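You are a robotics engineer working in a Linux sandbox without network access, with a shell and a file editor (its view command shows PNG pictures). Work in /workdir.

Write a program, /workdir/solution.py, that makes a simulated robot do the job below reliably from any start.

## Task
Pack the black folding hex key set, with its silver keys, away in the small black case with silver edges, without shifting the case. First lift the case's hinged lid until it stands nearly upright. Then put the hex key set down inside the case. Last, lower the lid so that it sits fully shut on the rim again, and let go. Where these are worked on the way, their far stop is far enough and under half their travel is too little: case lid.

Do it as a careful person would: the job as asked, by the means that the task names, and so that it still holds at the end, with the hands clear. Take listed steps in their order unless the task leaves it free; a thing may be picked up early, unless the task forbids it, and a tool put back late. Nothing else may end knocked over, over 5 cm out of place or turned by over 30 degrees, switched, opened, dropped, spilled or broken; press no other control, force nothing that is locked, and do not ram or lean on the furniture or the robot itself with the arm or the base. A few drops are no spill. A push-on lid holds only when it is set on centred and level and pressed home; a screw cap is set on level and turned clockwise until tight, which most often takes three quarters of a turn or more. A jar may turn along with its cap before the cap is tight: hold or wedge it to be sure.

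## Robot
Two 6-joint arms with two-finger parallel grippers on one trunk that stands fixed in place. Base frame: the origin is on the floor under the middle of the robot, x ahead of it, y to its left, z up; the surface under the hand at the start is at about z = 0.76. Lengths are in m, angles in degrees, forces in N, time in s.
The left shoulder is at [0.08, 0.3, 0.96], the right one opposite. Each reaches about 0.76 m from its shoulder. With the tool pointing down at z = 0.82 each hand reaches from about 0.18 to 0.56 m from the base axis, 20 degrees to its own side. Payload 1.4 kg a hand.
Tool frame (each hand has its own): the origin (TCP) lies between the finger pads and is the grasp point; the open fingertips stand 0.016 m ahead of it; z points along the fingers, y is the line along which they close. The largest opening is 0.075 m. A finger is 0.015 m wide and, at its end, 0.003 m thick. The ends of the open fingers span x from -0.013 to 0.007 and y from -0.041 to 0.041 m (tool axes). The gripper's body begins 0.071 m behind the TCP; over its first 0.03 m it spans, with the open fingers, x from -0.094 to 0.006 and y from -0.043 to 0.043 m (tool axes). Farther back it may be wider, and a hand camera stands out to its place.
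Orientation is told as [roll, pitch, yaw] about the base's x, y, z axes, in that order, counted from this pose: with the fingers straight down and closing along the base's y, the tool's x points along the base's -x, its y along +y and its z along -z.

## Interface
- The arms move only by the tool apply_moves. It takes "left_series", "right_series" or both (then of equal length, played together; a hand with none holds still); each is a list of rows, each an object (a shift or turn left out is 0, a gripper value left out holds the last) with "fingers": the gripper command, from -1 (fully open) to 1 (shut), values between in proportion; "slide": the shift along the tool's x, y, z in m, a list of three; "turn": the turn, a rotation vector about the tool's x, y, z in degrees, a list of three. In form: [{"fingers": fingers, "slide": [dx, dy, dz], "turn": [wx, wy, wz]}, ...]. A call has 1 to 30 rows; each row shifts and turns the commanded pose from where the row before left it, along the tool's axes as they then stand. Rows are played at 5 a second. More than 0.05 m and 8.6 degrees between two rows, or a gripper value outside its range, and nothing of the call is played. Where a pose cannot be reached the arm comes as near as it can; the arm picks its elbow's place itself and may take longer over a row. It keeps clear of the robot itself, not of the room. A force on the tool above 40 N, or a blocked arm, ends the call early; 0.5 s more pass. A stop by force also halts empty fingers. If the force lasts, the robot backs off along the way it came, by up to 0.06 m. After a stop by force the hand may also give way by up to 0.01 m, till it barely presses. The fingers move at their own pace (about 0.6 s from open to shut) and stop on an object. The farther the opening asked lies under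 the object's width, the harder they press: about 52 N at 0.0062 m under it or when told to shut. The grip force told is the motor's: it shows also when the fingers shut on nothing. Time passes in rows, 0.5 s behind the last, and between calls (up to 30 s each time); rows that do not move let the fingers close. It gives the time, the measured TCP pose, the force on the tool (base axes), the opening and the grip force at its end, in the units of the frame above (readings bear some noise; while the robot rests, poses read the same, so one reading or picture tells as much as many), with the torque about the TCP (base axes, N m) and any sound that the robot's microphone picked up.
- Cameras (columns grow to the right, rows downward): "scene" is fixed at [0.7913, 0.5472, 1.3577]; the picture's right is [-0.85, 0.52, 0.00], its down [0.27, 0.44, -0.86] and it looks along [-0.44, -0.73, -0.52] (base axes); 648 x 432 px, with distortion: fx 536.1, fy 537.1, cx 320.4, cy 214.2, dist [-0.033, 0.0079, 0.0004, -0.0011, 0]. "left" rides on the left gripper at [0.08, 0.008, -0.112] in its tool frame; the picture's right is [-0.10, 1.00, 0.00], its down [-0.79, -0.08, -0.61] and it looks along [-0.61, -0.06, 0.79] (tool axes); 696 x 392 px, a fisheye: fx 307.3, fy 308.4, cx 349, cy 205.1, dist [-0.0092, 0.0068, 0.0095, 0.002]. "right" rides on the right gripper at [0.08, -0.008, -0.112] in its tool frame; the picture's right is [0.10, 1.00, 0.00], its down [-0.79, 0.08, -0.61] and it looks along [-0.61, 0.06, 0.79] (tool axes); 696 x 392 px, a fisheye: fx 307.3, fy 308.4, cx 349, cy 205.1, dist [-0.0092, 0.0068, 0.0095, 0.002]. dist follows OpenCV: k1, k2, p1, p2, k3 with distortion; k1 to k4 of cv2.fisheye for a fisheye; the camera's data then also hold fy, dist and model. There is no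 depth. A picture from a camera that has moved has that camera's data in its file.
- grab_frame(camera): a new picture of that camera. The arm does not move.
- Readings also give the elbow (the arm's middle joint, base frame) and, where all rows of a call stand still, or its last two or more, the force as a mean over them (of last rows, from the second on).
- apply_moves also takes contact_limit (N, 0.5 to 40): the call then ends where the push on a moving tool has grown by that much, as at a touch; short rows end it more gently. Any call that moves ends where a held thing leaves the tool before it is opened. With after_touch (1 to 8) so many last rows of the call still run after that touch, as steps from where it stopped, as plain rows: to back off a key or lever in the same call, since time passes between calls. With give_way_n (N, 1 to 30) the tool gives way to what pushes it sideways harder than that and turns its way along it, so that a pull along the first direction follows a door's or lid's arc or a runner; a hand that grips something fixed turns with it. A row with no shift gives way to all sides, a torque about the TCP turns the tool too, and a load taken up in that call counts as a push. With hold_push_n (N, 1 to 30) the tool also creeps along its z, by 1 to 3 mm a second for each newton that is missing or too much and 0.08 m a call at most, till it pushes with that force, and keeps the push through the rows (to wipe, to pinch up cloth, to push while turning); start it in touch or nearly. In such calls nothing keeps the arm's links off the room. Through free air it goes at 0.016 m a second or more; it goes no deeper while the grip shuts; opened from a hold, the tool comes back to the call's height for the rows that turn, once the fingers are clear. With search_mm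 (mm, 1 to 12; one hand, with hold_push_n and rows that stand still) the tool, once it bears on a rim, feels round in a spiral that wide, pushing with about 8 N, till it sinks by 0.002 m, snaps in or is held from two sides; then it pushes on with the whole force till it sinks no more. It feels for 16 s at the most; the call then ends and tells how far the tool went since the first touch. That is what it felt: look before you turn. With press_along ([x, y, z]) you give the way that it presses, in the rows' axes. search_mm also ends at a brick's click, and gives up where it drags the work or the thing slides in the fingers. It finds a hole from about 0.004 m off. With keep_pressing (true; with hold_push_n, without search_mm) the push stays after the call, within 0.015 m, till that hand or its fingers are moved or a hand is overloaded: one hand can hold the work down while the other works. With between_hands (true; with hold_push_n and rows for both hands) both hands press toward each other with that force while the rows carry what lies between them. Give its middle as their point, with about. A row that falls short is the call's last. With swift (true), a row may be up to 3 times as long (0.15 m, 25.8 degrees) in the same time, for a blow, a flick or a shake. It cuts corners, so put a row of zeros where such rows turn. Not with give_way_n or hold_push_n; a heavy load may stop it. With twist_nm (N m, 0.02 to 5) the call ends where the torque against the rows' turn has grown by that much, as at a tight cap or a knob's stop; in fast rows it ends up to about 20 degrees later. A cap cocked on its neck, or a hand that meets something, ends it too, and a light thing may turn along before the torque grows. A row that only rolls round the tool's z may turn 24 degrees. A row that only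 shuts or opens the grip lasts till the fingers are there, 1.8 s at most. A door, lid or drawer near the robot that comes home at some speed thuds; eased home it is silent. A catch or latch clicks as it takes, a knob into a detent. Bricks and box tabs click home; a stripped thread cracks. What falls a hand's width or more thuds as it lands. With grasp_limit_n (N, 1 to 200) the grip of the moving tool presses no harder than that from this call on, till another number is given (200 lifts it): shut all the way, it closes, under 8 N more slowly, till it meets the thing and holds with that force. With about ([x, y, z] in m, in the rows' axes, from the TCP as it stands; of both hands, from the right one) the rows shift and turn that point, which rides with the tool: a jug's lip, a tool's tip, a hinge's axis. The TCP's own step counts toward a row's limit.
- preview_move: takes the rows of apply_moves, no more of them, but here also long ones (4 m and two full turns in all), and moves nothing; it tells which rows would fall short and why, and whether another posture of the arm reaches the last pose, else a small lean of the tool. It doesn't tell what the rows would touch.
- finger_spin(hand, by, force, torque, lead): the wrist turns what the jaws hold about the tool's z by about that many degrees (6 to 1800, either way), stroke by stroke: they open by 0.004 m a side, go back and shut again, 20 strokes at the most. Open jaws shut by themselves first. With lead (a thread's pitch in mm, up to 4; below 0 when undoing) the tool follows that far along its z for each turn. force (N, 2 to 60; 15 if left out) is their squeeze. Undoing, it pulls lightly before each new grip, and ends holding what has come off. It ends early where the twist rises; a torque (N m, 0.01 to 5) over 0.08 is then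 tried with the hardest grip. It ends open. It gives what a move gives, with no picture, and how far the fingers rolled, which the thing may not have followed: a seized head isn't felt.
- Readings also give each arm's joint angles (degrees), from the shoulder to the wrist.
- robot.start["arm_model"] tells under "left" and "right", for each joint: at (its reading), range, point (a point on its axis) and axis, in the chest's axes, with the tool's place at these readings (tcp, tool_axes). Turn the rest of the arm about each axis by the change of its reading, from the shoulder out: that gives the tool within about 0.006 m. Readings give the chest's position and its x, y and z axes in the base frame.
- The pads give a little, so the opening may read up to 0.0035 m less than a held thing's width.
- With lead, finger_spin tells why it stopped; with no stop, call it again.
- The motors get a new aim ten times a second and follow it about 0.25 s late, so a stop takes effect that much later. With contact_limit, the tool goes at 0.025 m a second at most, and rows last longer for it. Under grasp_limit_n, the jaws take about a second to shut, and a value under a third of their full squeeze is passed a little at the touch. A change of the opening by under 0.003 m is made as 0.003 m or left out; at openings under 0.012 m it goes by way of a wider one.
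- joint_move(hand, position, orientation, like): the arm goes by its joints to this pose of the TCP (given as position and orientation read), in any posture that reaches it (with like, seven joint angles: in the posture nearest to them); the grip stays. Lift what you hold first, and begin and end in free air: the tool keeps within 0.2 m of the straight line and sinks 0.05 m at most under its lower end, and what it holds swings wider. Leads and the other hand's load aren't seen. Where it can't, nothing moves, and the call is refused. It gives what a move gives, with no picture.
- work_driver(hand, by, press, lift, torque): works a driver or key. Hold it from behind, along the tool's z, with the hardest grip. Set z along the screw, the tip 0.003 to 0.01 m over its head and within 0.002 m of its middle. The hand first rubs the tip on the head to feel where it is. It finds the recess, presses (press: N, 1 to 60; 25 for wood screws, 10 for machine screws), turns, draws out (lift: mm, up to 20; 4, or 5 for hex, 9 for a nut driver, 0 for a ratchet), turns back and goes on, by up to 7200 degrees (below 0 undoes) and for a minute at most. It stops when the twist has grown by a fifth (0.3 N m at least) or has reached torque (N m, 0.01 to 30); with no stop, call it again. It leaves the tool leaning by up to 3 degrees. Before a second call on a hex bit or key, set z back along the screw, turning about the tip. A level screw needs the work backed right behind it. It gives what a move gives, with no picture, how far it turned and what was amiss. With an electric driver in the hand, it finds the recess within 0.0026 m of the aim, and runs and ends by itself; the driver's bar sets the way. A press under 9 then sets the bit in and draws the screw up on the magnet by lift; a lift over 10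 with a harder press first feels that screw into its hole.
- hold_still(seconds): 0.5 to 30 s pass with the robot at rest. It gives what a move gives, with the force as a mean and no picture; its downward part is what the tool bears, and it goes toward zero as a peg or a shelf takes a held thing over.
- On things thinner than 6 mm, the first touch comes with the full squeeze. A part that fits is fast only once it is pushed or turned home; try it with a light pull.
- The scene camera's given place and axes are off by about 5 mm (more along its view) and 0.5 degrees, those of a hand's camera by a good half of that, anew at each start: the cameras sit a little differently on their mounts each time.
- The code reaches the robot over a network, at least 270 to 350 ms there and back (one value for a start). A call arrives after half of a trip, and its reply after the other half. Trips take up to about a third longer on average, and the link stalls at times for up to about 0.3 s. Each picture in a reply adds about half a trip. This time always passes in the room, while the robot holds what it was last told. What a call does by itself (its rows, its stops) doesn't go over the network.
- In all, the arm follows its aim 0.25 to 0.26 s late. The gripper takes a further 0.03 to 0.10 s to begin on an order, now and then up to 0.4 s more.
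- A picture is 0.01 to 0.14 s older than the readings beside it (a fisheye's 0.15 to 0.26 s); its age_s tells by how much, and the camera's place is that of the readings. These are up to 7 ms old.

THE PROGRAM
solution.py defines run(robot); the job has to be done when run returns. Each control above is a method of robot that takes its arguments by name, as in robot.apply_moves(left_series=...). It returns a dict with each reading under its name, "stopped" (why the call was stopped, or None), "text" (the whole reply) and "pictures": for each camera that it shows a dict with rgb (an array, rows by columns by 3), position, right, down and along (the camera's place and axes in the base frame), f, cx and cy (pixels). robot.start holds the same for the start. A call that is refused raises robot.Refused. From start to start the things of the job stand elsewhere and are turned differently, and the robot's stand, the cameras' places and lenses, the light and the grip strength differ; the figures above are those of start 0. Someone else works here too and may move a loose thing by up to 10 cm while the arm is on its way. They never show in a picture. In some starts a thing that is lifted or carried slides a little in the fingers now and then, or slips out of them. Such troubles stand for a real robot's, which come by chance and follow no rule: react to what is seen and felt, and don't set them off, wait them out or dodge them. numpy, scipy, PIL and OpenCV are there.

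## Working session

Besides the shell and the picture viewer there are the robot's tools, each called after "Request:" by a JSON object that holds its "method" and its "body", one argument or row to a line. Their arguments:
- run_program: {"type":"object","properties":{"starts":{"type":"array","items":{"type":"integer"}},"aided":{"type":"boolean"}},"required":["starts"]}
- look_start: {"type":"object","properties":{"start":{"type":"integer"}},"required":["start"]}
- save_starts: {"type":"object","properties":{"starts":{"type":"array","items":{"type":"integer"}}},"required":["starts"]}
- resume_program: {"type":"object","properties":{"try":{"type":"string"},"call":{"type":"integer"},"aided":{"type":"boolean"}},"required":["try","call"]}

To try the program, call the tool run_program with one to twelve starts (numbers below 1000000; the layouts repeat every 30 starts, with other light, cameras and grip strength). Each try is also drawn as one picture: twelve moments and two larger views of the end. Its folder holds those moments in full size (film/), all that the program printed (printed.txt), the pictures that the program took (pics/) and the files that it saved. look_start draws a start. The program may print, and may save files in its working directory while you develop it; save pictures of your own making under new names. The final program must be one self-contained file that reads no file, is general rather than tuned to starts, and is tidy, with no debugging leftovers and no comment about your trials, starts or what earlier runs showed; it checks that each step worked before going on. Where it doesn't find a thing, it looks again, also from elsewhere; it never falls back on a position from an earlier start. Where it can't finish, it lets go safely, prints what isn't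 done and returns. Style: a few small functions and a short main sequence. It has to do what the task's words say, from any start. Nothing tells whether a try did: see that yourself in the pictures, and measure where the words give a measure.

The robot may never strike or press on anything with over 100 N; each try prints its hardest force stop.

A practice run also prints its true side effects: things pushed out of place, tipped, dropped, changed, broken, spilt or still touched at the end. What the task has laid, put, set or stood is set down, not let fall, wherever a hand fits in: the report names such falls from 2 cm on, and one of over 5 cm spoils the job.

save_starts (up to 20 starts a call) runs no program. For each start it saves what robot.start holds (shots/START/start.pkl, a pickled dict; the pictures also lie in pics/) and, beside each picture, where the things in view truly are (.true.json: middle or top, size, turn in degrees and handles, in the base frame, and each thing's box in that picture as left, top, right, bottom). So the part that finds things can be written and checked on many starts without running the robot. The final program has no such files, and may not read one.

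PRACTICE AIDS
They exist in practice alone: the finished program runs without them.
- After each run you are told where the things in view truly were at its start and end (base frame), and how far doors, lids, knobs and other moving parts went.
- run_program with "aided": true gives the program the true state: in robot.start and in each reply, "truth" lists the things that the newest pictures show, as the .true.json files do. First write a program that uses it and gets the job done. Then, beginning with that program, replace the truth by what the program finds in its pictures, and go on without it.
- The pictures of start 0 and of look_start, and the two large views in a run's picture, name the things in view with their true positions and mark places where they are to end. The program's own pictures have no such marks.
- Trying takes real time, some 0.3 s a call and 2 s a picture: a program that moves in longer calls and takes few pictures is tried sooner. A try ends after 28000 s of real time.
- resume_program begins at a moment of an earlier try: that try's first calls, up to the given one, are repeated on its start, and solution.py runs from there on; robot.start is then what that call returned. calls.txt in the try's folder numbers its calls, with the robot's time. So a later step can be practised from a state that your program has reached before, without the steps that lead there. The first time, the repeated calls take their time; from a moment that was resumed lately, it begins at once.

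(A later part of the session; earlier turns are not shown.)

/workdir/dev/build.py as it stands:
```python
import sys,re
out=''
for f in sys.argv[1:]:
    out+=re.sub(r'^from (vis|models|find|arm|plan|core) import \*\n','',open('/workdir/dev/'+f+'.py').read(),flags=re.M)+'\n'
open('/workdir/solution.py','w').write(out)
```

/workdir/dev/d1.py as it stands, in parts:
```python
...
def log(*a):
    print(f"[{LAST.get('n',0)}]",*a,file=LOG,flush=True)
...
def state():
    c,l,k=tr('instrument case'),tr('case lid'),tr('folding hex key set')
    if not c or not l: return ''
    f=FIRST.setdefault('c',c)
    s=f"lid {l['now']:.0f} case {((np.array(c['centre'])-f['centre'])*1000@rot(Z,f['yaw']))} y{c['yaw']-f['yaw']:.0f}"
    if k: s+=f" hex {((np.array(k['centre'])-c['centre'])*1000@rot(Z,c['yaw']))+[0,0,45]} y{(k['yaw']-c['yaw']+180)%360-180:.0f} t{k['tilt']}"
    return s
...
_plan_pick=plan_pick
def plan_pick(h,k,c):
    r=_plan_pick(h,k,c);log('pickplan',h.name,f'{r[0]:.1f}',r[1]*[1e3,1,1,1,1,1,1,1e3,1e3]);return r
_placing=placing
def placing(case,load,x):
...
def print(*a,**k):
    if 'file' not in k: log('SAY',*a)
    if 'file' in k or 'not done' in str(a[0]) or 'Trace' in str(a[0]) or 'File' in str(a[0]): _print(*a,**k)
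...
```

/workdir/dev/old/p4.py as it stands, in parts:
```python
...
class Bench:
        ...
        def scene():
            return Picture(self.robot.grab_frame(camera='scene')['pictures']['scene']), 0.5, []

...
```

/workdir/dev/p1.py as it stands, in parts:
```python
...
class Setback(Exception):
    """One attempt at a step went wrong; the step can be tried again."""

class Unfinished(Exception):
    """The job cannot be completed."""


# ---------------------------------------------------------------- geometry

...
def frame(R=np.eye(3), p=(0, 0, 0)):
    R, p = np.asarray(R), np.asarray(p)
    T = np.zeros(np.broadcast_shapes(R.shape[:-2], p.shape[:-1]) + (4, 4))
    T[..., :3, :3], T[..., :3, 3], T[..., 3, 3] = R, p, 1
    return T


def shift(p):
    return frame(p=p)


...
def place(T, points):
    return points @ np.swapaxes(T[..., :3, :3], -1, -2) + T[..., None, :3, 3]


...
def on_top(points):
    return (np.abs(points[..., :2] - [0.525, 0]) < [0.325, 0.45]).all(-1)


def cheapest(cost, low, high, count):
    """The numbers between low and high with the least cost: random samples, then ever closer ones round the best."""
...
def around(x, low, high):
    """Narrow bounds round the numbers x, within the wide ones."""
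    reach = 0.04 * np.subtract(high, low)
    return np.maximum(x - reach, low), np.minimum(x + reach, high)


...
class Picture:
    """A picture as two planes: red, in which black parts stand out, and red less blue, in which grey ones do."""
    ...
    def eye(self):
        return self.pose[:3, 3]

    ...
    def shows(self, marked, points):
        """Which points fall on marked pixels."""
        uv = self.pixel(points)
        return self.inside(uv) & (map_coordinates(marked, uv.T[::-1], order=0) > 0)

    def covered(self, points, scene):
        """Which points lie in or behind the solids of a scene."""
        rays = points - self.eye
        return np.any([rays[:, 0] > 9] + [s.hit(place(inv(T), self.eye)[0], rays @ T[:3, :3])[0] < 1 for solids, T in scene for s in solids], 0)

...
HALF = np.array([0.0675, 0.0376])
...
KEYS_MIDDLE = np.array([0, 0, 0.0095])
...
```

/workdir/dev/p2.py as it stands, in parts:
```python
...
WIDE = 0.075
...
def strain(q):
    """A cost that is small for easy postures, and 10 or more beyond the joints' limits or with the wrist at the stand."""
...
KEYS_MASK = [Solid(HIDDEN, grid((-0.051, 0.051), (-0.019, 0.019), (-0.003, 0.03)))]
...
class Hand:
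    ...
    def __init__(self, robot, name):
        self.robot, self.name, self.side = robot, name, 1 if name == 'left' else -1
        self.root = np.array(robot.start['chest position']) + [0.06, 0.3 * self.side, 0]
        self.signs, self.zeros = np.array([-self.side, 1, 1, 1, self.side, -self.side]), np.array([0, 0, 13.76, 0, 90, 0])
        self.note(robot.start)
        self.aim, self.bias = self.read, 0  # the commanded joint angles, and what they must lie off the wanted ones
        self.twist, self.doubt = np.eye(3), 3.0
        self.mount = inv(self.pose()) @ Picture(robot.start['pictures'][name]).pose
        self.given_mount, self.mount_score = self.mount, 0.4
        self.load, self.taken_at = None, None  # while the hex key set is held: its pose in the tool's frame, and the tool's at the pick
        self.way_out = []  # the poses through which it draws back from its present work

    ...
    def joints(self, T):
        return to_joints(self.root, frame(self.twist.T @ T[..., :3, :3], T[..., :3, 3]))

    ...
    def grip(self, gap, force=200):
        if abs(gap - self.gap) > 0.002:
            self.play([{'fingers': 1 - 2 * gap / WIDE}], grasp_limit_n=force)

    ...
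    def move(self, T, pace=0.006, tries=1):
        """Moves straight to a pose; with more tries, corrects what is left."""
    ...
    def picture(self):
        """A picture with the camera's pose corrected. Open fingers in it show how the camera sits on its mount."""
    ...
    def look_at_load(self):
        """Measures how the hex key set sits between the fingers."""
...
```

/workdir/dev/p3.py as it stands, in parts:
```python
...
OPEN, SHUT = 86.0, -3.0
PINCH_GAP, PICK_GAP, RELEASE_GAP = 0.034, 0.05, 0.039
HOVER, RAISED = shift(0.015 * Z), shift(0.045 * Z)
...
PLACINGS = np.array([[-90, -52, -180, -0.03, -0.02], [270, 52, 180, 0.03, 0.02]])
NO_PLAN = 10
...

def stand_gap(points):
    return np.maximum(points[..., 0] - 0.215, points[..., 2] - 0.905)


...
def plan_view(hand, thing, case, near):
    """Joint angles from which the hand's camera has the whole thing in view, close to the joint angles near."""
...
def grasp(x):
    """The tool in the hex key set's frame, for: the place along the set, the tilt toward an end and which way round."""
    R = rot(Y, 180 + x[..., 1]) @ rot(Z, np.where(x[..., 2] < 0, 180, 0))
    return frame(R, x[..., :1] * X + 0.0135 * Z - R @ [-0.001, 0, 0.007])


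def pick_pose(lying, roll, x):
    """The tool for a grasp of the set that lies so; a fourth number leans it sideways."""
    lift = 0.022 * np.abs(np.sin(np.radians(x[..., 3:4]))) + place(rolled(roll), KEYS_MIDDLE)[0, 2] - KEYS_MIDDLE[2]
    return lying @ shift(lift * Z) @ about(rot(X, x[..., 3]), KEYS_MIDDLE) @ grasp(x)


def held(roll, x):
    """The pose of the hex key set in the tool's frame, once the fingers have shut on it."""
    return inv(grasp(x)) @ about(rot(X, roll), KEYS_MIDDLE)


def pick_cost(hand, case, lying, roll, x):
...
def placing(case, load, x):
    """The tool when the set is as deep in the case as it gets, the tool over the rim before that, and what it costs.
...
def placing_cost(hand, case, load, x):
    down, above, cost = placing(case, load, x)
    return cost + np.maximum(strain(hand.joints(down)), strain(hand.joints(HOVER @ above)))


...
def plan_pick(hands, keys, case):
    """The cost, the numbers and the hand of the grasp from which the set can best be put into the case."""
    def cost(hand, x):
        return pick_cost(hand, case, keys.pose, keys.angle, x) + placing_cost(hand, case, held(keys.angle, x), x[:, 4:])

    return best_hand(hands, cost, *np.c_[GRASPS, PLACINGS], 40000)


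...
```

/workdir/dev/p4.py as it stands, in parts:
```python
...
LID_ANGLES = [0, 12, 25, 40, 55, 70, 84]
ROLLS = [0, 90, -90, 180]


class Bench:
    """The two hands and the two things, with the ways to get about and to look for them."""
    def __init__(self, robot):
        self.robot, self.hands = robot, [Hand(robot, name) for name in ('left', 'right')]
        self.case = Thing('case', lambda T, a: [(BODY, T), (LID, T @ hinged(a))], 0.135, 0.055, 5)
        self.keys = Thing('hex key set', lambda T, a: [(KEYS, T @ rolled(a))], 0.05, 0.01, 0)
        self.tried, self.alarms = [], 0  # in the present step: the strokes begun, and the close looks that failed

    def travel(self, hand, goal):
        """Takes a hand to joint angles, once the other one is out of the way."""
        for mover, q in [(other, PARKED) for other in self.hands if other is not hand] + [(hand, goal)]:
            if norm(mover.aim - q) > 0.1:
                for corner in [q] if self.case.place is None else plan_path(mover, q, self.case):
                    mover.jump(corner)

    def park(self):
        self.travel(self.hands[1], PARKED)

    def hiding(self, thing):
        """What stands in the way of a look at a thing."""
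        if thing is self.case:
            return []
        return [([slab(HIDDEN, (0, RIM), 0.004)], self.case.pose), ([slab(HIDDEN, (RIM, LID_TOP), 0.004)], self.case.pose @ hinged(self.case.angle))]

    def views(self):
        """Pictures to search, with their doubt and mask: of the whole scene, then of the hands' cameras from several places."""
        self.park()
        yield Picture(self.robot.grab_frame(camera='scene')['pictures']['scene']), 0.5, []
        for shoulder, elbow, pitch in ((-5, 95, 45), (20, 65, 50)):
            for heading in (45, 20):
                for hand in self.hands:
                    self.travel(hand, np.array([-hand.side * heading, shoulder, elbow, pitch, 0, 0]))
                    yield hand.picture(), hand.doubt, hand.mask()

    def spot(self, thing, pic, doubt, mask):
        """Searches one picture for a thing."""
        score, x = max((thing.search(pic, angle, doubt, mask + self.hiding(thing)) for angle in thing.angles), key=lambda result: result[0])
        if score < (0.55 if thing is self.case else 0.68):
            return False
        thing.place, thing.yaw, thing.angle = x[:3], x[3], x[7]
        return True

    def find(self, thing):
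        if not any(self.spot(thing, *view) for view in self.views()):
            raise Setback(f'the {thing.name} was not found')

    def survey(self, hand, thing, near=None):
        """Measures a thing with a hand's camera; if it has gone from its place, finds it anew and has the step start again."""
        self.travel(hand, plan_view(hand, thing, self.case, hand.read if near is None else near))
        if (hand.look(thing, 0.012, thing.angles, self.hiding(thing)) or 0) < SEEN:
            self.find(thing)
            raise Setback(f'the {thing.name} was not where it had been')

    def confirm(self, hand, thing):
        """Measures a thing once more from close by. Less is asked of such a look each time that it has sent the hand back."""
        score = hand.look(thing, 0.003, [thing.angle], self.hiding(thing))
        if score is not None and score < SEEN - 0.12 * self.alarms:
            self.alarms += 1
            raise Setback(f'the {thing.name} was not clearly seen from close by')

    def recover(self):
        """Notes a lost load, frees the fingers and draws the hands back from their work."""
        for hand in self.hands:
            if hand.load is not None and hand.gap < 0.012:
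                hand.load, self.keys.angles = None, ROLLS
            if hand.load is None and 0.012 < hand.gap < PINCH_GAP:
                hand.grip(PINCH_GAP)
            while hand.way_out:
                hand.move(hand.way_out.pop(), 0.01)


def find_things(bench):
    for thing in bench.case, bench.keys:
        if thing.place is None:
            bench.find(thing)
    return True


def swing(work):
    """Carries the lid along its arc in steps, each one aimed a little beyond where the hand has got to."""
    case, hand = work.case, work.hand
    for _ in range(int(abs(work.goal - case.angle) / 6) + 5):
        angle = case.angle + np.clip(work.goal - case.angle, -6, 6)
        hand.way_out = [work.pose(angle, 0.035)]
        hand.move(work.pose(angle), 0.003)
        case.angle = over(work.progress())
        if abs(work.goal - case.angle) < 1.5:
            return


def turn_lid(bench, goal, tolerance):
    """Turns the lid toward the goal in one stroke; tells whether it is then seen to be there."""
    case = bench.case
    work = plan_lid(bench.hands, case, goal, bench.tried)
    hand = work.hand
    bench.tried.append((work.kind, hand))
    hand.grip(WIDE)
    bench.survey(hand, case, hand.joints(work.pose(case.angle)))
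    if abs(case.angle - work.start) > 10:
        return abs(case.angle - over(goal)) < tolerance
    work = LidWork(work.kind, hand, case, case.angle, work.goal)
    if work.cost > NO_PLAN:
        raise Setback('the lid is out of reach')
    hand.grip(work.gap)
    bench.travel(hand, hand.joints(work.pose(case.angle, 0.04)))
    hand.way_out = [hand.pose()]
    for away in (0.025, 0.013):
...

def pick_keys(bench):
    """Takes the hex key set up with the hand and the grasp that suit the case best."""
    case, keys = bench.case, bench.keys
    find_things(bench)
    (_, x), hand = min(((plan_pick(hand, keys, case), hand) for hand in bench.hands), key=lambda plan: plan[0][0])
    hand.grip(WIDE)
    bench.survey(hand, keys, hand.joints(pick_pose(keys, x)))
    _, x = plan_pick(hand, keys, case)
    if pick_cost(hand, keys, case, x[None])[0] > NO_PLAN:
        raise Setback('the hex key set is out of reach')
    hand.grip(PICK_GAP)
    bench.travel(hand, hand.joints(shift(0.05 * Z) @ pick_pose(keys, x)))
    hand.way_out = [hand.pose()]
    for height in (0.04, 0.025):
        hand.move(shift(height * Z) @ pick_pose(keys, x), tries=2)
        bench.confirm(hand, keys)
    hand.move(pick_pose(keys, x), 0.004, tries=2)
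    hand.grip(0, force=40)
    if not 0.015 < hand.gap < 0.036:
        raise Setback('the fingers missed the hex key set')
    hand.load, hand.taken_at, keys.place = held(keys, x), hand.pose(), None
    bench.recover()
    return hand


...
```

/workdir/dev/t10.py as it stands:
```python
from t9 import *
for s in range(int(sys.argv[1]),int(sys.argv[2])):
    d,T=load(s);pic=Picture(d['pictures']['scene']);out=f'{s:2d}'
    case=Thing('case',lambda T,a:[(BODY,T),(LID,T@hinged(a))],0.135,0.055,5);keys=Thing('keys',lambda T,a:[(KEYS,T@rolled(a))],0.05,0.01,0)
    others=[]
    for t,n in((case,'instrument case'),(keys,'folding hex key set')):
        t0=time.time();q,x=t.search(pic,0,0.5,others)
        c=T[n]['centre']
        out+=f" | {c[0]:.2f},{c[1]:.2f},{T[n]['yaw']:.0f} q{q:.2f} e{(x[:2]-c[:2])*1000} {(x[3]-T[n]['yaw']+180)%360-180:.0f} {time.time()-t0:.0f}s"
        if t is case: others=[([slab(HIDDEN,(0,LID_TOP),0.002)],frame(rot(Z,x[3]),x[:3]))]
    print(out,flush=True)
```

View /workdir/viz/a.png

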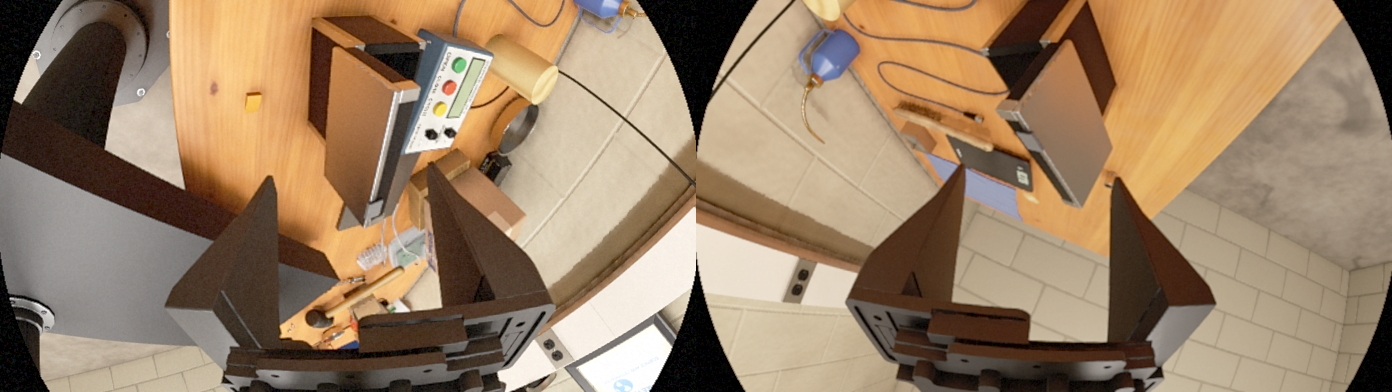

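```bash
cd /workdir/dev; export OMP_NUM_THREADS=1 OPENBLAS_NUM_THREADS=1; cp p4.py old/p4_017.py
python3 - <<'E'
s=open('p4.py').read()
head=s[:s.index("def pick_keys")]
head=head.replace("""ROLLS = [0, 90, -90, 180]
""","""ROLLS = [0, 90, -90, 180]
AWKWARD = 14  # a cost of putting the set in above which a better grasp is sought
""")
head=head.replace("""        self.tried, self.alarms = [], 0  # in the present step: the strokes begun, and the close looks that failed
""","""        self.tried, self.alarms = [], 0  # in the present step: the strokes begun, and the close looks that failed
        self.released = False  # whether the hex key set has left the fingers over the case
""")
head=head.replace("""    def views(self):
        \"\"\"Pictures to search, with their doubt and mask: of the whole scene, then of the hands' cameras from several places.\"\"\"
        self.park()
        yield Picture(self.robot.grab_frame(camera='scene')['pictures']['scene']), 0.5, []
""","""    def scene(self):
        self.park()
        return Picture(self.robot.grab_frame(camera='scene')['pictures']['scene'])

    def views(self):
        \"\"\"Pictures to search, with their doubt and mask: of the whole scene, then of the hands' cameras from several places.\"\"\"
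        yield self.scene(), 0.5, []
""")
old=head[head.index("            if hand.load is not None and hand.gap < 0.012:"):head.index("            if hand.load is None and 0.012")]
head=head.replace(old,"""            if hand.load is not None and hand.gap < 0.012:
                self.released = over_case(self.case, place(hand.pose() @ hand.load, KEYS_MIDDLE), 0.03)[0]
                hand.load, self.keys.angles = None, ROLLS
""")
old=head[head.index("def find_things"):head.index("def swing")]
head=head.replace(old,'''def find_things(bench):
    """Finds both things, and notes where other things lie that must not be taken for the hex key set later."""
    case, keys = bench.case, bench.keys
    bench.find(case)
    bench.find(keys)
    pic, both = bench.scene(), bench.hiding(keys) + [(KEYS_MASK, keys.pose @ shift(0.012 * k)) for k in (X, -X, Y, -Y)]
    keys.may_be = lambda at: on_top(at) & ~over_case(case, at, 0.01) & (pic.covered(at, both) | ~pic.shows(pic.wood == 0, at))
    return True


''')
tail='''def take_keys(bench, hand, x):
    """Takes the hex key set up with this grasp."""
    case, keys = bench.case, bench.keys

    def above(height):
        return shift(height * Z) @ pick_pose(keys.pose, keys.angle, x)

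    if pick_cost(hand, case, keys.pose, keys.angle, x[None])[0] > NO_PLAN:
        raise Setback('the hex key set is out of reach')
    hand.grip(PICK_GAP)
    bench.travel(hand, hand.joints(above(0.05)))
    hand.way_out = [hand.pose()]
    for height in (0.04, 0.025):
        hand.move(above(height), tries=2)
        bench.confirm(hand, keys)
    hand.move(above(0), 0.004, tries=2)
    hand.grip(0, force=40)
    if not 0.015 < hand.gap < 0.036:
        raise Setback('the fingers missed the hex key set')
    hand.load, hand.rest, keys.place = held(keys.angle, x), hand.pose(), None
    bench.recover()


def lay_back(bench):
    """Sets what a hand holds down on the top, at its resting place."""
    for hand in bench.hands:
        if hand.load is not None:
            bench.travel(hand, hand.joints(RAISED @ hand.rest))
            hand.way_out = [RAISED @ hand.rest]
            hand.move(hand.rest, 0.004, tries=2)
            hand.grip(PICK_GAP)
            hand.load = None
            bench.recover()


def lay_handy(bench):
    """Where no grasp takes the set well into the case, moves it to a bare place from which one does."""
    case, keys = bench.case, bench.keys
    if keys.place is not None and (direct := plan_pick(bench.hands, keys, case)[0]) > AWKWARD:
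        cost, hand, x, lying = plan_regrasp(bench.hands, keys, case, bench.scene())
        if cost < direct / 2:
            bench.survey(hand, keys, pick_pose(keys.pose, keys.angle, x))
            take_keys(bench, hand, x)
            hand.rest = pick_pose(frame(lying[:3, :3], [*lying[:2, 3], keys.level]), keys.angle, x[:4] * [1, 1, 1, 0])
    lay_back(bench)
    return True


def pick_keys(bench):
    """Takes the hex key set up with the hand and the grasp that suit the case best."""
    case, keys = bench.case, bench.keys
    if keys.place is None:
        bench.find(keys)
    _, x, hand = plan_pick(bench.hands, keys, case)
    bench.survey(hand, keys, pick_pose(keys.pose, keys.angle, x))
    take_keys(bench, hand, plan_pick([hand], keys, case)[1])
    return hand


def lower_keys(bench, hand):
    """Lowers the held set as deep into the case as the hand gets, and lets go."""
    case = bench.case

    def plan(bounds):
        hand.look_at_load()
        x = cheapest(lambda x: placing_cost(hand, case, hand.load, x), *bounds, 10000)[1]
        down, above, _ = placing(case, hand.load, x[None])
        if strain(hand.joints(np.r_[down, above])).max() > NO_PLAN:
            lay_back(bench)
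            raise Setback('the set cannot be put in as it is held')
        return x, down[0], above[0]

    x, down, above = plan(PLACINGS)
    bench.survey(hand, case, above)
    x, down, above = plan(PLACINGS)
    bench.travel(hand, hand.joints(HOVER @ above))
    for pose in HOVER, np.eye(4):
        hand.move(pose @ above, tries=2)
        bench.confirm(hand, case)
        x, down, above = plan(around(x, *PLACINGS))
    hand.way_out = [HOVER @ above]
    for share in 0, 0.5, 1:
        hand.move(above + share * (down - above), 0.004, tries=2)
    if hand.gap < 0.012:
        raise Setback('the set has slipped out')
    hand.grip(RELEASE_GAP)
    hand.load, bench.keys.angles, bench.released = None, ROLLS, True
    bench.recover()


def put_keys(bench):
    """Puts the hex key set into the case; tells whether it is then gone from the top."""
    if not bench.released:
        lower_keys(bench, next((hand for hand in bench.hands if hand.load is not None), None) or pick_keys(bench))
    bench.released = not bench.spot(bench.keys, *next(bench.views()))
    return bench.released


def clear_hands(bench):
    lay_back(bench)
    bench.park()
    return True


def attempt(bench, task, step, *arguments):
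    """Repeats a step until it has been seen to work; tells whether it has."""
    bench.tried, bench.alarms = [], 0
    for _ in range(8):
        try:
            bench.recover()
            if step(bench, *arguments):
                return True
        except Setback as setback:
            print(f'{task}: {setback}')
    return False


STEPS = [('finding the things', find_things), ('opening the lid', turn_lid, OPEN, 6), ('laying the hex key set ready', lay_handy),
         ('putting the hex key set in', put_keys), ('shutting the lid', turn_lid, SHUT, 2.5)]


def run(robot):
    bench, steps = Bench(robot), list(STEPS)
    while steps and attempt(bench, *steps[0]):
        steps.pop(0)
    if not attempt(bench, 'clearing the hands', clear_hands):
        steps.append(('clearing the hands',))
    if steps:
        print('not done:', ', '.join(step[0] for step in steps))
'''
s=head+tail
# survey takes a tool pose, and opens empty fingers itself
s=s.replace("""        self.travel(hand, plan_view(hand, thing, self.case, hand.read if near is None else near))
""","""        if hand.load is None and near is not None:
            hand.grip(WIDE)
        self.travel(hand, plan_view(hand, thing, self.case, hand.read if near is None else hand.joints(near)))
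""")
s=s.replace("""    hand.grip(WIDE)
    bench.survey(hand, case, hand.joints(work.pose(case.angle)))
""","""    bench.survey(hand, case, work.pose(case.angle))
""")
s=s.replace("""            bench.survey(hand, keys, pick_pose(keys.pose, keys.angle, x))
            take_keys(bench, hand, x)
            hand.rest = pick_pose(frame(lying[:3, :3], [*lying[:2, 3], keys.level]), keys.angle, x[:4] * [1, 1, 1, 0])
""","""            bench.survey(hand, keys, pick_pose(keys.pose, keys.angle, x))
            lying[2, 3] = keys.place[2]
            take_keys(bench, hand, x)
            hand.rest = pick_pose(lying, keys.angle, x[:4] * [1, 1, 1, 0])
""")
open('p4.py','w').write(s)
s=open('p3.py').read()
s=s.replace('''def stand_gap(points):''','''def over_case(case, points, margin):
    return (np.abs(place(inv(case.pose), points)[..., :2]) < HALF + margin).all(-1)


def stand_gap(points):''')
open('p3.py','w').write(s)
s=open('p2.py').read()
s=s.replace("self.load, self.taken_at = None, None  # while the hex key set is held: its pose in the tool's frame, and the tool's at the pick","self.load, self.rest = None, None  # while the hex key set is held: its pose in the tool's frame, and the tool's to lay it down")
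open('p2.py','w').write(s)
s=open('p1.py').read()
s=s.replace('''class Unfinished(Exception):
    """The job cannot be completed."""


''','')
open('p1.py','w').write(s)
s=open('d1.py').read()
s=s.replace("r=_plan_pick(h,k,c);log('pickplan',h.name,","r=_plan_pick(h,k,c);log('pickplan',r[2].name,")
s=s.replace("_placing=placing","""_plan_regrasp=plan_regrasp
def plan_regrasp(*a):
    r=_plan_regrasp(*a);log('regrasp',f'{r[0]:.1f}',r[1].name,r[2]*[1e3,1,1,1,1e3,1e3,1]);return r
_lower=lower_keys
def lower_keys(b,h):
    _lower(b,h);pic=h.picture();log('inside',LAST['n'],state())
    pickle.dump(dict(pose=pic.pose,data=pic.data,case=(b.case.place,b.case.yaw,b.case.angle),tool=h.pose(),gap=h.gap,truth=LAST.get('truth')),open('inside.pkl','wb'))
_placing=placing""")
open('d1.py','w').write(s)
E
(python3 t10.py 0 15 > /tmp/a.txt & python3 t10.py 15 30 > /tmp/b.txt; wait); cat /tmp/a.txt /tmp/b.txt
```

```text
 0 | 0.58,-0.16,-135 q0.75 e[1.34 -0.82] 0 3s | 0.49,-0.08,175 q0.91 e[-1.83 -7.77] 0 1s
 1 | 0.38,-0.17,135 q0.80 e[4.9 1.02] 1 5s | 0.46,-0.08,-125 q0.90 e[-0.64 2.36] -0 3s
 2 | 0.64,-0.07,47 q0.68 e[3.19 -7.48] 0 3s | 0.44,-0.04,-1 q0.77 e[7.31 -9.51] -1 1s
 3 | 0.56,-0.10,-90 q0.94 e[-2.91 5.08] 1 3s | 0.35,-0.11,48 q0.82 e[-8.32 14.8] 1 2s
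 4 | 0.61,-0.06,-127 q0.77 e[-3.53 11.8] 0 2s | 0.61,0.18,64 q0.86 e[-1.67 13.6] 0 1s
 5 | 0.37,-0.17,32 q0.95 e[10.1 -3.66] -0 3s | 0.27,-0.05,-145 q0.90 e[10.7 -9.01] 0 1s
 6 | 0.50,-0.21,-139 q0.48 e[2.37 44] 89 3s | 0.54,-0.05,-21 q0.92 e[-2.15 3.9] 0 2s
 7 | 0.67,0.06,-54 q0.89 e[-9.18 -9.89] 0 4s | 0.46,0.10,-162 q0.93 e[-4.57 -9.48] 1 3s
 8 | 0.73,0.06,93 q0.94 e[-5.86 -2.73] -0 4s | 0.55,-0.02,95 q0.89 e[-3.99 -1.67] -0 2s
 9 | 0.61,-0.16,67 q0.74 e[3.44 -0.98] 1 4s | 0.66,0.04,-45 q0.88 e[-0.95 0.49] 0 3s
10 | 0.61,-0.12,71 q0.94 e[5.69 -5.64] 0 2s | 0.47,-0.07,-57 q0.84 e[3.65 -8.51] -0 1s
11 | 0.71,0.05,-146 q0.95 e[3.36 -6.77] -1 4s | 0.53,0.11,-9 q0.90 e[6.91 -15.3] 0 4s
12 | 0.39,-0.25,-135 q0.77 e[-0.16 0.59] 0 3s | 0.38,-0.12,-163 q0.87 e[-4.36 -2.72] 0 1s
13 | 0.59,-0.03,-30 q0.96 e[-1.59 4.13] 0 4s | 0.61,0.12,-18 q0.81 e[-0.36 2.34] -0 2s
14 | 0.65,0.07,-71 q0.97 e[-3.78 -5.58] 0 2s | 0.67,0.28,20 q0.93 e[-9.64 5.44] 0 1s
15 | 0.68,0.18,177 q0.88 e[-5.19 -0.65] -1 4s | 0.56,0.03,23 q0.91 e[-6.86 2.54] -1 3s
16 | 0.44,-0.03,-71 q0.94 e[-1.37 5.51] -0 3s | 0.31,-0.09,-167 q0.88 e[-1.66 -5.58] -0 2s
17 | 0.71,0.03,-102 q0.98 e[2.81 -9.08] -1 3s | 0.60,0.12,-87 q0.95 e[6.06 -4.3] -1 2s
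18 | 0.53,0.02,72 q0.90 e[-0.71 4.84] 0 3s | 0.39,-0.06,-123 q0.90 e[1.07 2.58] -0 2s
19 | 0.60,-0.07,28 q0.95 e[-0.34 2] -0 4s | 0.40,-0.01,1 q0.92 e[-0.19 -6.41] 1 3s
20 | 0.68,0.12,62 q0.74 e[-2.27 -7.52] 0 4s | 0.50,0.08,6 q0.87 e[2.56 -6.09] 0 3s
21 | 0.47,-0.17,-142 q0.94 e[4.7 -9.4] -0 3s | 0.51,0.02,157 q0.93 e[-1.47 -21.9] 1 2s
22 | 0.43,-0.16,-149 q0.75 e[-2.68 1.2] -0 3s | 0.51,-0.04,46 q0.78 e[1.98 -1.63] -1 2s
23 | 0.73,0.08,60 q0.97 e[-7.32 -0.17] -1 3s | 0.65,0.17,42 q0.90 e[-9.44 -3.84] 0 2s
24 | 0.64,0.03,175 q0.83 e[0.98 -0.80] -0 4s | 0.71,0.15,177 q0.87 e[-2.08 1.34] -0 3s
25 | 0.65,0.03,89 q0.95 e[-2 3.83] -0 4s | 0.50,-0.04,-147 q0.90 e[-0.86 4.84] -0 3s
26 | 0.51,-0.10,162 q0.88 e[5.63 -2.38] 1 3s | 0.36,-0.17,-138 q0.89 e[2.59 -20.8] 0 2s
27 | 0.60,-0.07,136 q0.95 e[-0.33 1.04] 1 3s | 0.44,-0.01,59 q0.84 e[-3.5 6.46] 0 2s
28 | 0.68,0.03,39 q0.77 e[1.62 2.3] 0 3s | 0.72,0.21,-73 q0.89 e[-2.62 2.83] 1 2s
29 | 0.37,-0.18,53 q0.90 e[-5.2 -2.51] -0 3s | 0.44,0.01,6 q0.51 e[-136 -399] -64 2s
```

```bash
cd /workdir; python3 dev/build.py p1 p2 p3 p4 d1; python3 -m pyflakes solution.py 2>&1 | head; python3 -c "import ast;ast.parse(open('solution.py').read())"
```

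```text
python3.13: No module named pyflakes
```

Request:
{"method": "run_program", "body": {
  "starts": [6,9,20,28],
  "aided": true
}}

```text
start 6: the program ran to its end; ended at 266 s after 133 calls; force stops 0; side effects: none; picture: runs/018_start6/film.png
truly, at the start (base frame, m): case lid middle [0.503, -0.211, 0.861], turned to -0.0 degrees (shut 0.0, open 88.0); folding hex key set middle [0.537, -0.052, 0.77], turned -21.0 degrees; instrument case middle [0.503, -0.211, 0.805], turned -139.0 degrees; cycle key middle [0.482, -0.392, 0.82], slid to -0.0 (shut 0.0, open 0.003); close key middle [0.506, -0.368, 0.82], slid to -0.0 (shut 0.0, open 0.003); mode switch middle [0.455, -0.421, 0.823], slid to 0.0 (shut 0.0, open 0.016); open key middle [0.529, -0.345, 0.82], slid to -0.0 (shut 0.0, open 0.003); printed wedge middle [0.312, -0.24, 0.764], turned -135.0 degrees; claw driver middle [0.502, -0.403, 0.788], turned -135.0 degrees; driver power switch middle [0.485, -0.451, 0.823], slid to 0.0 (shut 0.0, open 0.016); steel base plate middle [0.354, -0.527, 0.766], turned -135.0 degrees; thickest hex key middle [0.538, -0.06, 0.779], turned to 3.8 degrees (shut 0.0, open 180.0); thick hex key middle [0.544, -0.055, 0.781], turned to 9.0 degrees (shut 0.0, open 180.0); wooden test cylinder middle [0.654, -0.449, 0.815], turned -135.0 degrees; thin hex key middle [0.549, -0.051, 0.782], turned to 13.0 degrees (shut 0.0, open 180.0); thinnest hex key middle [0.554, -0.048, 0.782], turned to 17.0 degrees (shut 0.0, open 180.0)
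truly, at the end (base frame, m): case lid middle [0.5, -0.208, 0.861], turned to -0.0 degrees (shut 0.0, open 88.0); folding hex key set middle [0.494, -0.222, 0.775], turned 40.0 degrees; instrument case middle [0.5, -0.209, 0.805], turned -138.0 degrees; printed wedge middle [0.312, -0.24, 0.764], turned -135.0 degrees; mode switch middle [0.455, -0.421, 0.823], slid to 0.0 (shut 0.0, open 0.016); cycle key middle [0.482, -0.392, 0.82], slid to -0.0 (shut 0.0, open 0.003); close key middle [0.506, -0.368, 0.82], slid to -0.0 (shut 0.0, open 0.003); open key middle [0.529, -0.345, 0.82], slid to -0.0 (shut 0.0, open 0.003); driver power switch middle [0.485, -0.451, 0.823], slid to 0.0 (shut 0.0, open 0.016); thick hex key middle [0.5, -0.218, 0.785], turned to 7.6 degrees (shut 0.0, open 180.0); thin hex key middle [0.5, -0.211, 0.787], turned to 12.5 degrees (shut 0.0, open 180.0); thinnest hex key middle [0.5, -0.206, 0.787], turned to 16.8 degrees (shut 0.0, open 180.0); claw driver middle [0.502, -0.403, 0.788], turned -135.0 degrees; thickest hex key middle [0.501, -0.225, 0.782], turned to -0.0 degrees (shut 0.0, open 180.0); steel base plate middle [0.354, -0.527, 0.766], turned -135.0 degrees
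truly, parts that move: case lid turns from 0 (shut) to 88 (open) degrees: -0 at the start, -0 to 88 on the way, -0 at the end; cycle key slides from 0 (shut) to 3 (open) mm: -0 at the start, -0 to -0 on the way, -0 at the end; close key slides from 0 (shut) to 3 (open) mm: -0 at the start, -0 to -0 on the way, -0 at the end; mode switch slides from 0 (shut) to 16 (open) mm: 0 at the start, 0 to 0 on the way, 0 at the end; open key slides from 0 (shut) to 3 (open) mm: -0 at the start, -0 to -0 on the way, -0 at the end; driver power switch slides from 0 (shut) to 16 (open) mm: 0 at the start, 0 to 0 on the way, 0 at the end; thickest hex key turns from 0 (shut) to 180 (open) degrees: 3.8 at the start, -0 to 3.8 on the way, -0 at the end; thick hex key turns from 0 (shut) to 180 (open) degrees: 9 at the start, 7.6 to 9 on the way, 7.6 at the end

start 9: the program ran to its end; ended at 390 s after 193 calls; force stops 0; side effects: none; picture: runs/018_start9/film.png
truly, at the start (base frame, m): case lid middle [0.611, -0.161, 0.861], turned to -0.0 degrees (shut 0.0, open 88.0); folding hex key set middle [0.663, 0.037, 0.77], turned -45.0 degrees; instrument case middle [0.611, -0.161, 0.805], turned 67.0 degrees; mode switch middle [0.491, -0.386, 0.823], slid to 0.0 (shut 0.0, open 0.016); cycle key middle [0.518, -0.356, 0.82], slid to -0.0 (shut 0.0, open 0.003); close key middle [0.541, -0.333, 0.82], slid to -0.0 (shut 0.0, open 0.003); printed wedge middle [0.347, -0.204, 0.764], turned -135.0 degrees; driver power switch middle [0.52, -0.416, 0.823], slid to 0.0 (shut 0.0, open 0.016); open key middle [0.564, -0.31, 0.82], slid to -0.0 (shut 0.0, open 0.003); claw driver middle [0.537, -0.368, 0.788], turned -135.0 degrees; steel base plate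 middle [0.39, -0.491, 0.766], turned -135.0 degrees; wooden test cylinder middle [0.689, -0.414, 0.815], turned -135.0 degrees; flat mailer middle [0.474, -0.647, 0.781], turned -107.0 degrees; socket middle [0.708, 0.1, 0.774], turned -135.0 degrees; driver mains cord middle [0.737, -0.487, 0.917]; thickest hex key middle [0.661, 0.029, 0.779], turned to 3.8 degrees (shut 0.0, open 180.0)
truly, at the end (base frame, m): case lid middle [0.605, -0.16, 0.861], turned to -0.0 degrees (shut 0.0, open 88.0); folding hex key set middle [0.608, -0.163, 0.775], turned -115.0 degrees; instrument case middle [0.605, -0.16, 0.805], turned 65.0 degrees; mode switch middle [0.491, -0.386, 0.823], slid to 0.0 (shut 0.0, open 0.016); printed wedge middle [0.347, -0.204, 0.764], turned -135.0 degrees; cycle key middle [0.518, -0.356, 0.82], slid to -0.0 (shut 0.0, open 0.003); close key middle [0.541, -0.333, 0.82], slid to -0.0 (shut 0.0, open 0.003); driver power switch middle [0.52, -0.416, 0.823], slid to 0.0 (shut 0.0, open 0.016); open key middle [0.564, -0.31, 0.82], slid to -0.0 (shut 0.0, open 0.003); steel base plate middle [0.39, -0.491, 0.766], turned -135.0 degrees; claw driver middle [0.537, -0.368, 0.788], turned -135.0 degrees
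truly, parts that move: case lid turns from 0 (shut) to 88 (open) degrees: -0 at the start, -0 to 88 on the way, -0 at the end; mode switch slides from 0 (shut) to 16 (open) mm: 0 at the start, 0 to 0 on the way, 0 at the end; cycle key slides from 0 (shut) to 3 (open) mm: -0 at the start, -0 to -0 on the way, -0 at the end; close key slides from 0 (shut) to 3 (open) mm: -0 at the start, -0 to -0 on the way, -0 at the end; driver power switch slides from 0 (shut) to 16 (open) mm: 0 at the start, 0 to 0 on the way, 0 at the end; open key slides from 0 (shut) to 3 (open) mm: -0 at the start, -0 to -0 on the way, -0 at the end; thickest hex key turns from 0 (shut) to 180 (open) degrees: 3.8 at the start, 0 to 3.8 on the way, -0 at the end; thick hex key turns from 0 (shut) to 180 (open) degrees: 9 at the start, 0.8 to 9 on the way, 0.8 at the end

start 20: the program ran to its end; ended at 603 s after 282 calls; force stops 0; side effects: meter case was pushed out of place; picture: runs/018_start20/film.png
truly, at the start (base frame, m): case lid middle [0.682, 0.116, 0.861], turned to -0.0 degrees (shut 0.0, open 88.0); folding hex key set middle [0.501, 0.076, 0.77], turned 6.0 degrees; instrument case middle [0.682, 0.117, 0.805], turned 62.0 degrees; mode switch middle [0.42, -0.315, 0.823], slid to 0.0 (shut 0.0, open 0.016); cycle key middle [0.447, -0.286, 0.82], slid to -0.0 (shut 0.0, open 0.003); driver power switch middle [0.45, -0.345, 0.823], slid to 0.0 (shut 0.0, open 0.016); close key middle [0.47, -0.262, 0.82], slid to -0.0 (shut 0.0, open 0.003); claw driver middle [0.467, -0.297, 0.788], turned -135.0 degrees; open key middle [0.494, -0.239, 0.82], slid to -0.0 (shut 0.0, open 0.003); steel base plate middle [0.319, -0.421, 0.766], turned -135.0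 degrees; wooden test cylinder middle [0.619, -0.343, 0.815], turned -135.0 degrees; printed wedge middle [0.276, -0.134, 0.764], turned -135.0 degrees; thinnest hex key middle [0.515, 0.086, 0.782], turned to 17.0 degrees (shut 0.0, open 180.0); thin hex key middle [0.512, 0.081, 0.782], turned to 13.0 degrees (shut 0.0, open 180.0); thick hex key middle [0.509, 0.076, 0.781], turned to 9.0 degrees (shut 0.0, open 180.0); thickest hex key middle [0.506, 0.069, 0.779], turned to 3.8 degrees (shut 0.0, open 180.0)
truly, at the end (base frame, m): case lid middle [0.67, 0.166, 0.861], turned to -0.0 degrees (shut 0.0, open 88.0); instrument case middle [0.67, 0.166, 0.805], turned 40.0 degrees; mode switch middle [0.42, -0.315, 0.823], slid to 0.0 (shut 0.0, open 0.016); cycle key middle [0.447, -0.286, 0.82], slid to -0.0 (shut 0.0, open 0.003); driver power switch middle [0.45, -0.345, 0.823], slid to 0.0 (shut 0.0, open 0.016); close key middle [0.47, -0.262, 0.82], slid to -0.0 (shut 0.0, open 0.003); open key middle [0.494, -0.239, 0.82], slid to -0.0 (shut 0.0, open 0.003); steel base plate middle [0.319, -0.421, 0.766], turned -135.0 degrees; claw driver middle [0.467, -0.297, 0.788], turned -135.0 degrees; printed wedge middle [0.276, -0.134, 0.764], turned -135.0 degrees; plain carton middle [0.378, -0.658, 1.02], turned -107.0 degrees; supply carton middle [0.388, -0.654, 0.894], turned -107.0 degrees; flat mailer middle [0.403, -0.576, 0.781], turned -107.0 degrees; wooden test cylinder middle [0.619, -0.343, 0.815], turned -135.0 degrees; driver mains cord middle [0.667, -0.416, 0.917]
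truly, parts that move: case lid turns from 0 (shut) to 88 (open) degrees: -0 at the start, -0 to 88 on the way, -0 at the end; mode switch slides from 0 (shut) to 16 (open) mm: 0 at the start, 0 to 0 on the way, 0 at the end; cycle key slides from 0 (shut) to 3 (open) mm: -0 at the start, -0 to -0 on the way, -0 at the end; driver power switch slides from 0 (shut) to 16 (open) mm: 0 at the start, 0 to 0 on the way, 0 at the end; close key slides from 0 (shut) to 3 (open) mm: -0 at the start, -0 to -0 on the way, -0 at the end; open key slides from 0 (shut) to 3 (open) mm: -0 at the start, -0 to -0 on the way, -0 at the end; thinnest hex key turns from 0 (shut) to 180 (open) degrees: 17 at the start, 16.4 to 17 on the way, 16.4 at the end; thin hex key turns from 0 (shut) to 180 (open) degrees: 13 at the start, 12 to 13 on the way, 12 at the end

start 28: the program ran to its end; ended at 346 s after 190 calls; force stops 0; side effects: none; picture: runs/018_start28/film.png
truly, at the start (base frame, m): case lid middle [0.677, 0.029, 0.861], turned to -0.0 degrees (shut 0.0, open 88.0); folding hex key set middle [0.718, 0.211, 0.77], turned -73.0 degrees; instrument case middle [0.677, 0.029, 0.805], turned 39.0 degrees; mode switch middle [0.491, -0.386, 0.823], slid to 0.0 (shut 0.0, open 0.016); cycle key middle [0.518, -0.356, 0.82], slid to -0.0 (shut 0.0, open 0.003); close key middle [0.541, -0.333, 0.82], slid to -0.0 (shut 0.0, open 0.003); printed wedge middle [0.347, -0.204, 0.764], turned -135.0 degrees; open key middle [0.564, -0.31, 0.82], slid to -0.0 (shut 0.0, open 0.003); driver power switch middle [0.52, -0.416, 0.823], slid to 0.0 (shut 0.0, open 0.016); claw driver middle [0.537, -0.368, 0.788], turned -135.0 degrees; steel base plate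 middle [0.39, -0.491, 0.766], turned -135.0 degrees; wooden test cylinder middle [0.689, -0.414, 0.815], turned -135.0 degrees; thickest hex key middle [0.713, 0.205, 0.779], turned to 3.8 degrees (shut 0.0, open 180.0); thick hex key middle [0.72, 0.203, 0.781], turned to 9.0 degrees (shut 0.0, open 180.0); thin hex key middle [0.726, 0.201, 0.782], turned to 13.0 degrees (shut 0.0, open 180.0); thinnest hex key middle [0.731, 0.199, 0.782], turned to 17.0 degrees (shut 0.0, open 180.0)
truly, at the end (base frame, m): case lid middle [0.671, 0.03, 0.861], turned to -0.0 degrees (shut 0.0, open 88.0); instrument case middle [0.671, 0.03, 0.805], turned 39.0 degrees; printed wedge middle [0.347, -0.204, 0.764], turned -135.0 degrees; mode switch middle [0.491, -0.386, 0.823], slid to 0.0 (shut 0.0, open 0.016); cycle key middle [0.518, -0.356, 0.82], slid to -0.0 (shut 0.0, open 0.003); close key middle [0.541, -0.333, 0.82], slid to -0.0 (shut 0.0, open 0.003); driver power switch middle [0.52, -0.416, 0.823], slid to 0.0 (shut 0.0, open 0.016); open key middle [0.564, -0.31, 0.82], slid to -0.0 (shut 0.0, open 0.003); steel base plate middle [0.39, -0.491, 0.766], turned -135.0 degrees; claw driver middle [0.537, -0.368, 0.788], turned -135.0 degrees
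truly, parts that move: case lid turns from 0 (shut) to 88 (open) degrees: -0 at the start, -0 to 88 on the way, -0 at the end; mode switch slides from 0 (shut) to 16 (open) mm: 0 at the start, 0 to 0 on the way, 0 at the end; cycle key slides from 0 (shut) to 3 (open) mm: -0 at the start, -0 to -0 on the way, -0 at the end; close key slides from 0 (shut) to 3 (open) mm: -0 at the start, -0 to -0 on the way, -0 at the end; open key slides from 0 (shut) to 3 (open) mm: -0 at the start, -0 to -0 on the way, -0 at the end; driver power switch slides from 0 (shut) to 16 (open) mm: 0 at the start, 0 to 0 on the way, 0 at the end; thickest hex key turns from 0 (shut) to 180 (open) degrees: 3.8 at the start, 0.3 to 3.8 on the way, 0.7 at the end; thick hex key turns from 0 (shut) to 180 (open) degrees: 9 at the start, 6.7 to 9 on the way, 6.7 at the end
```

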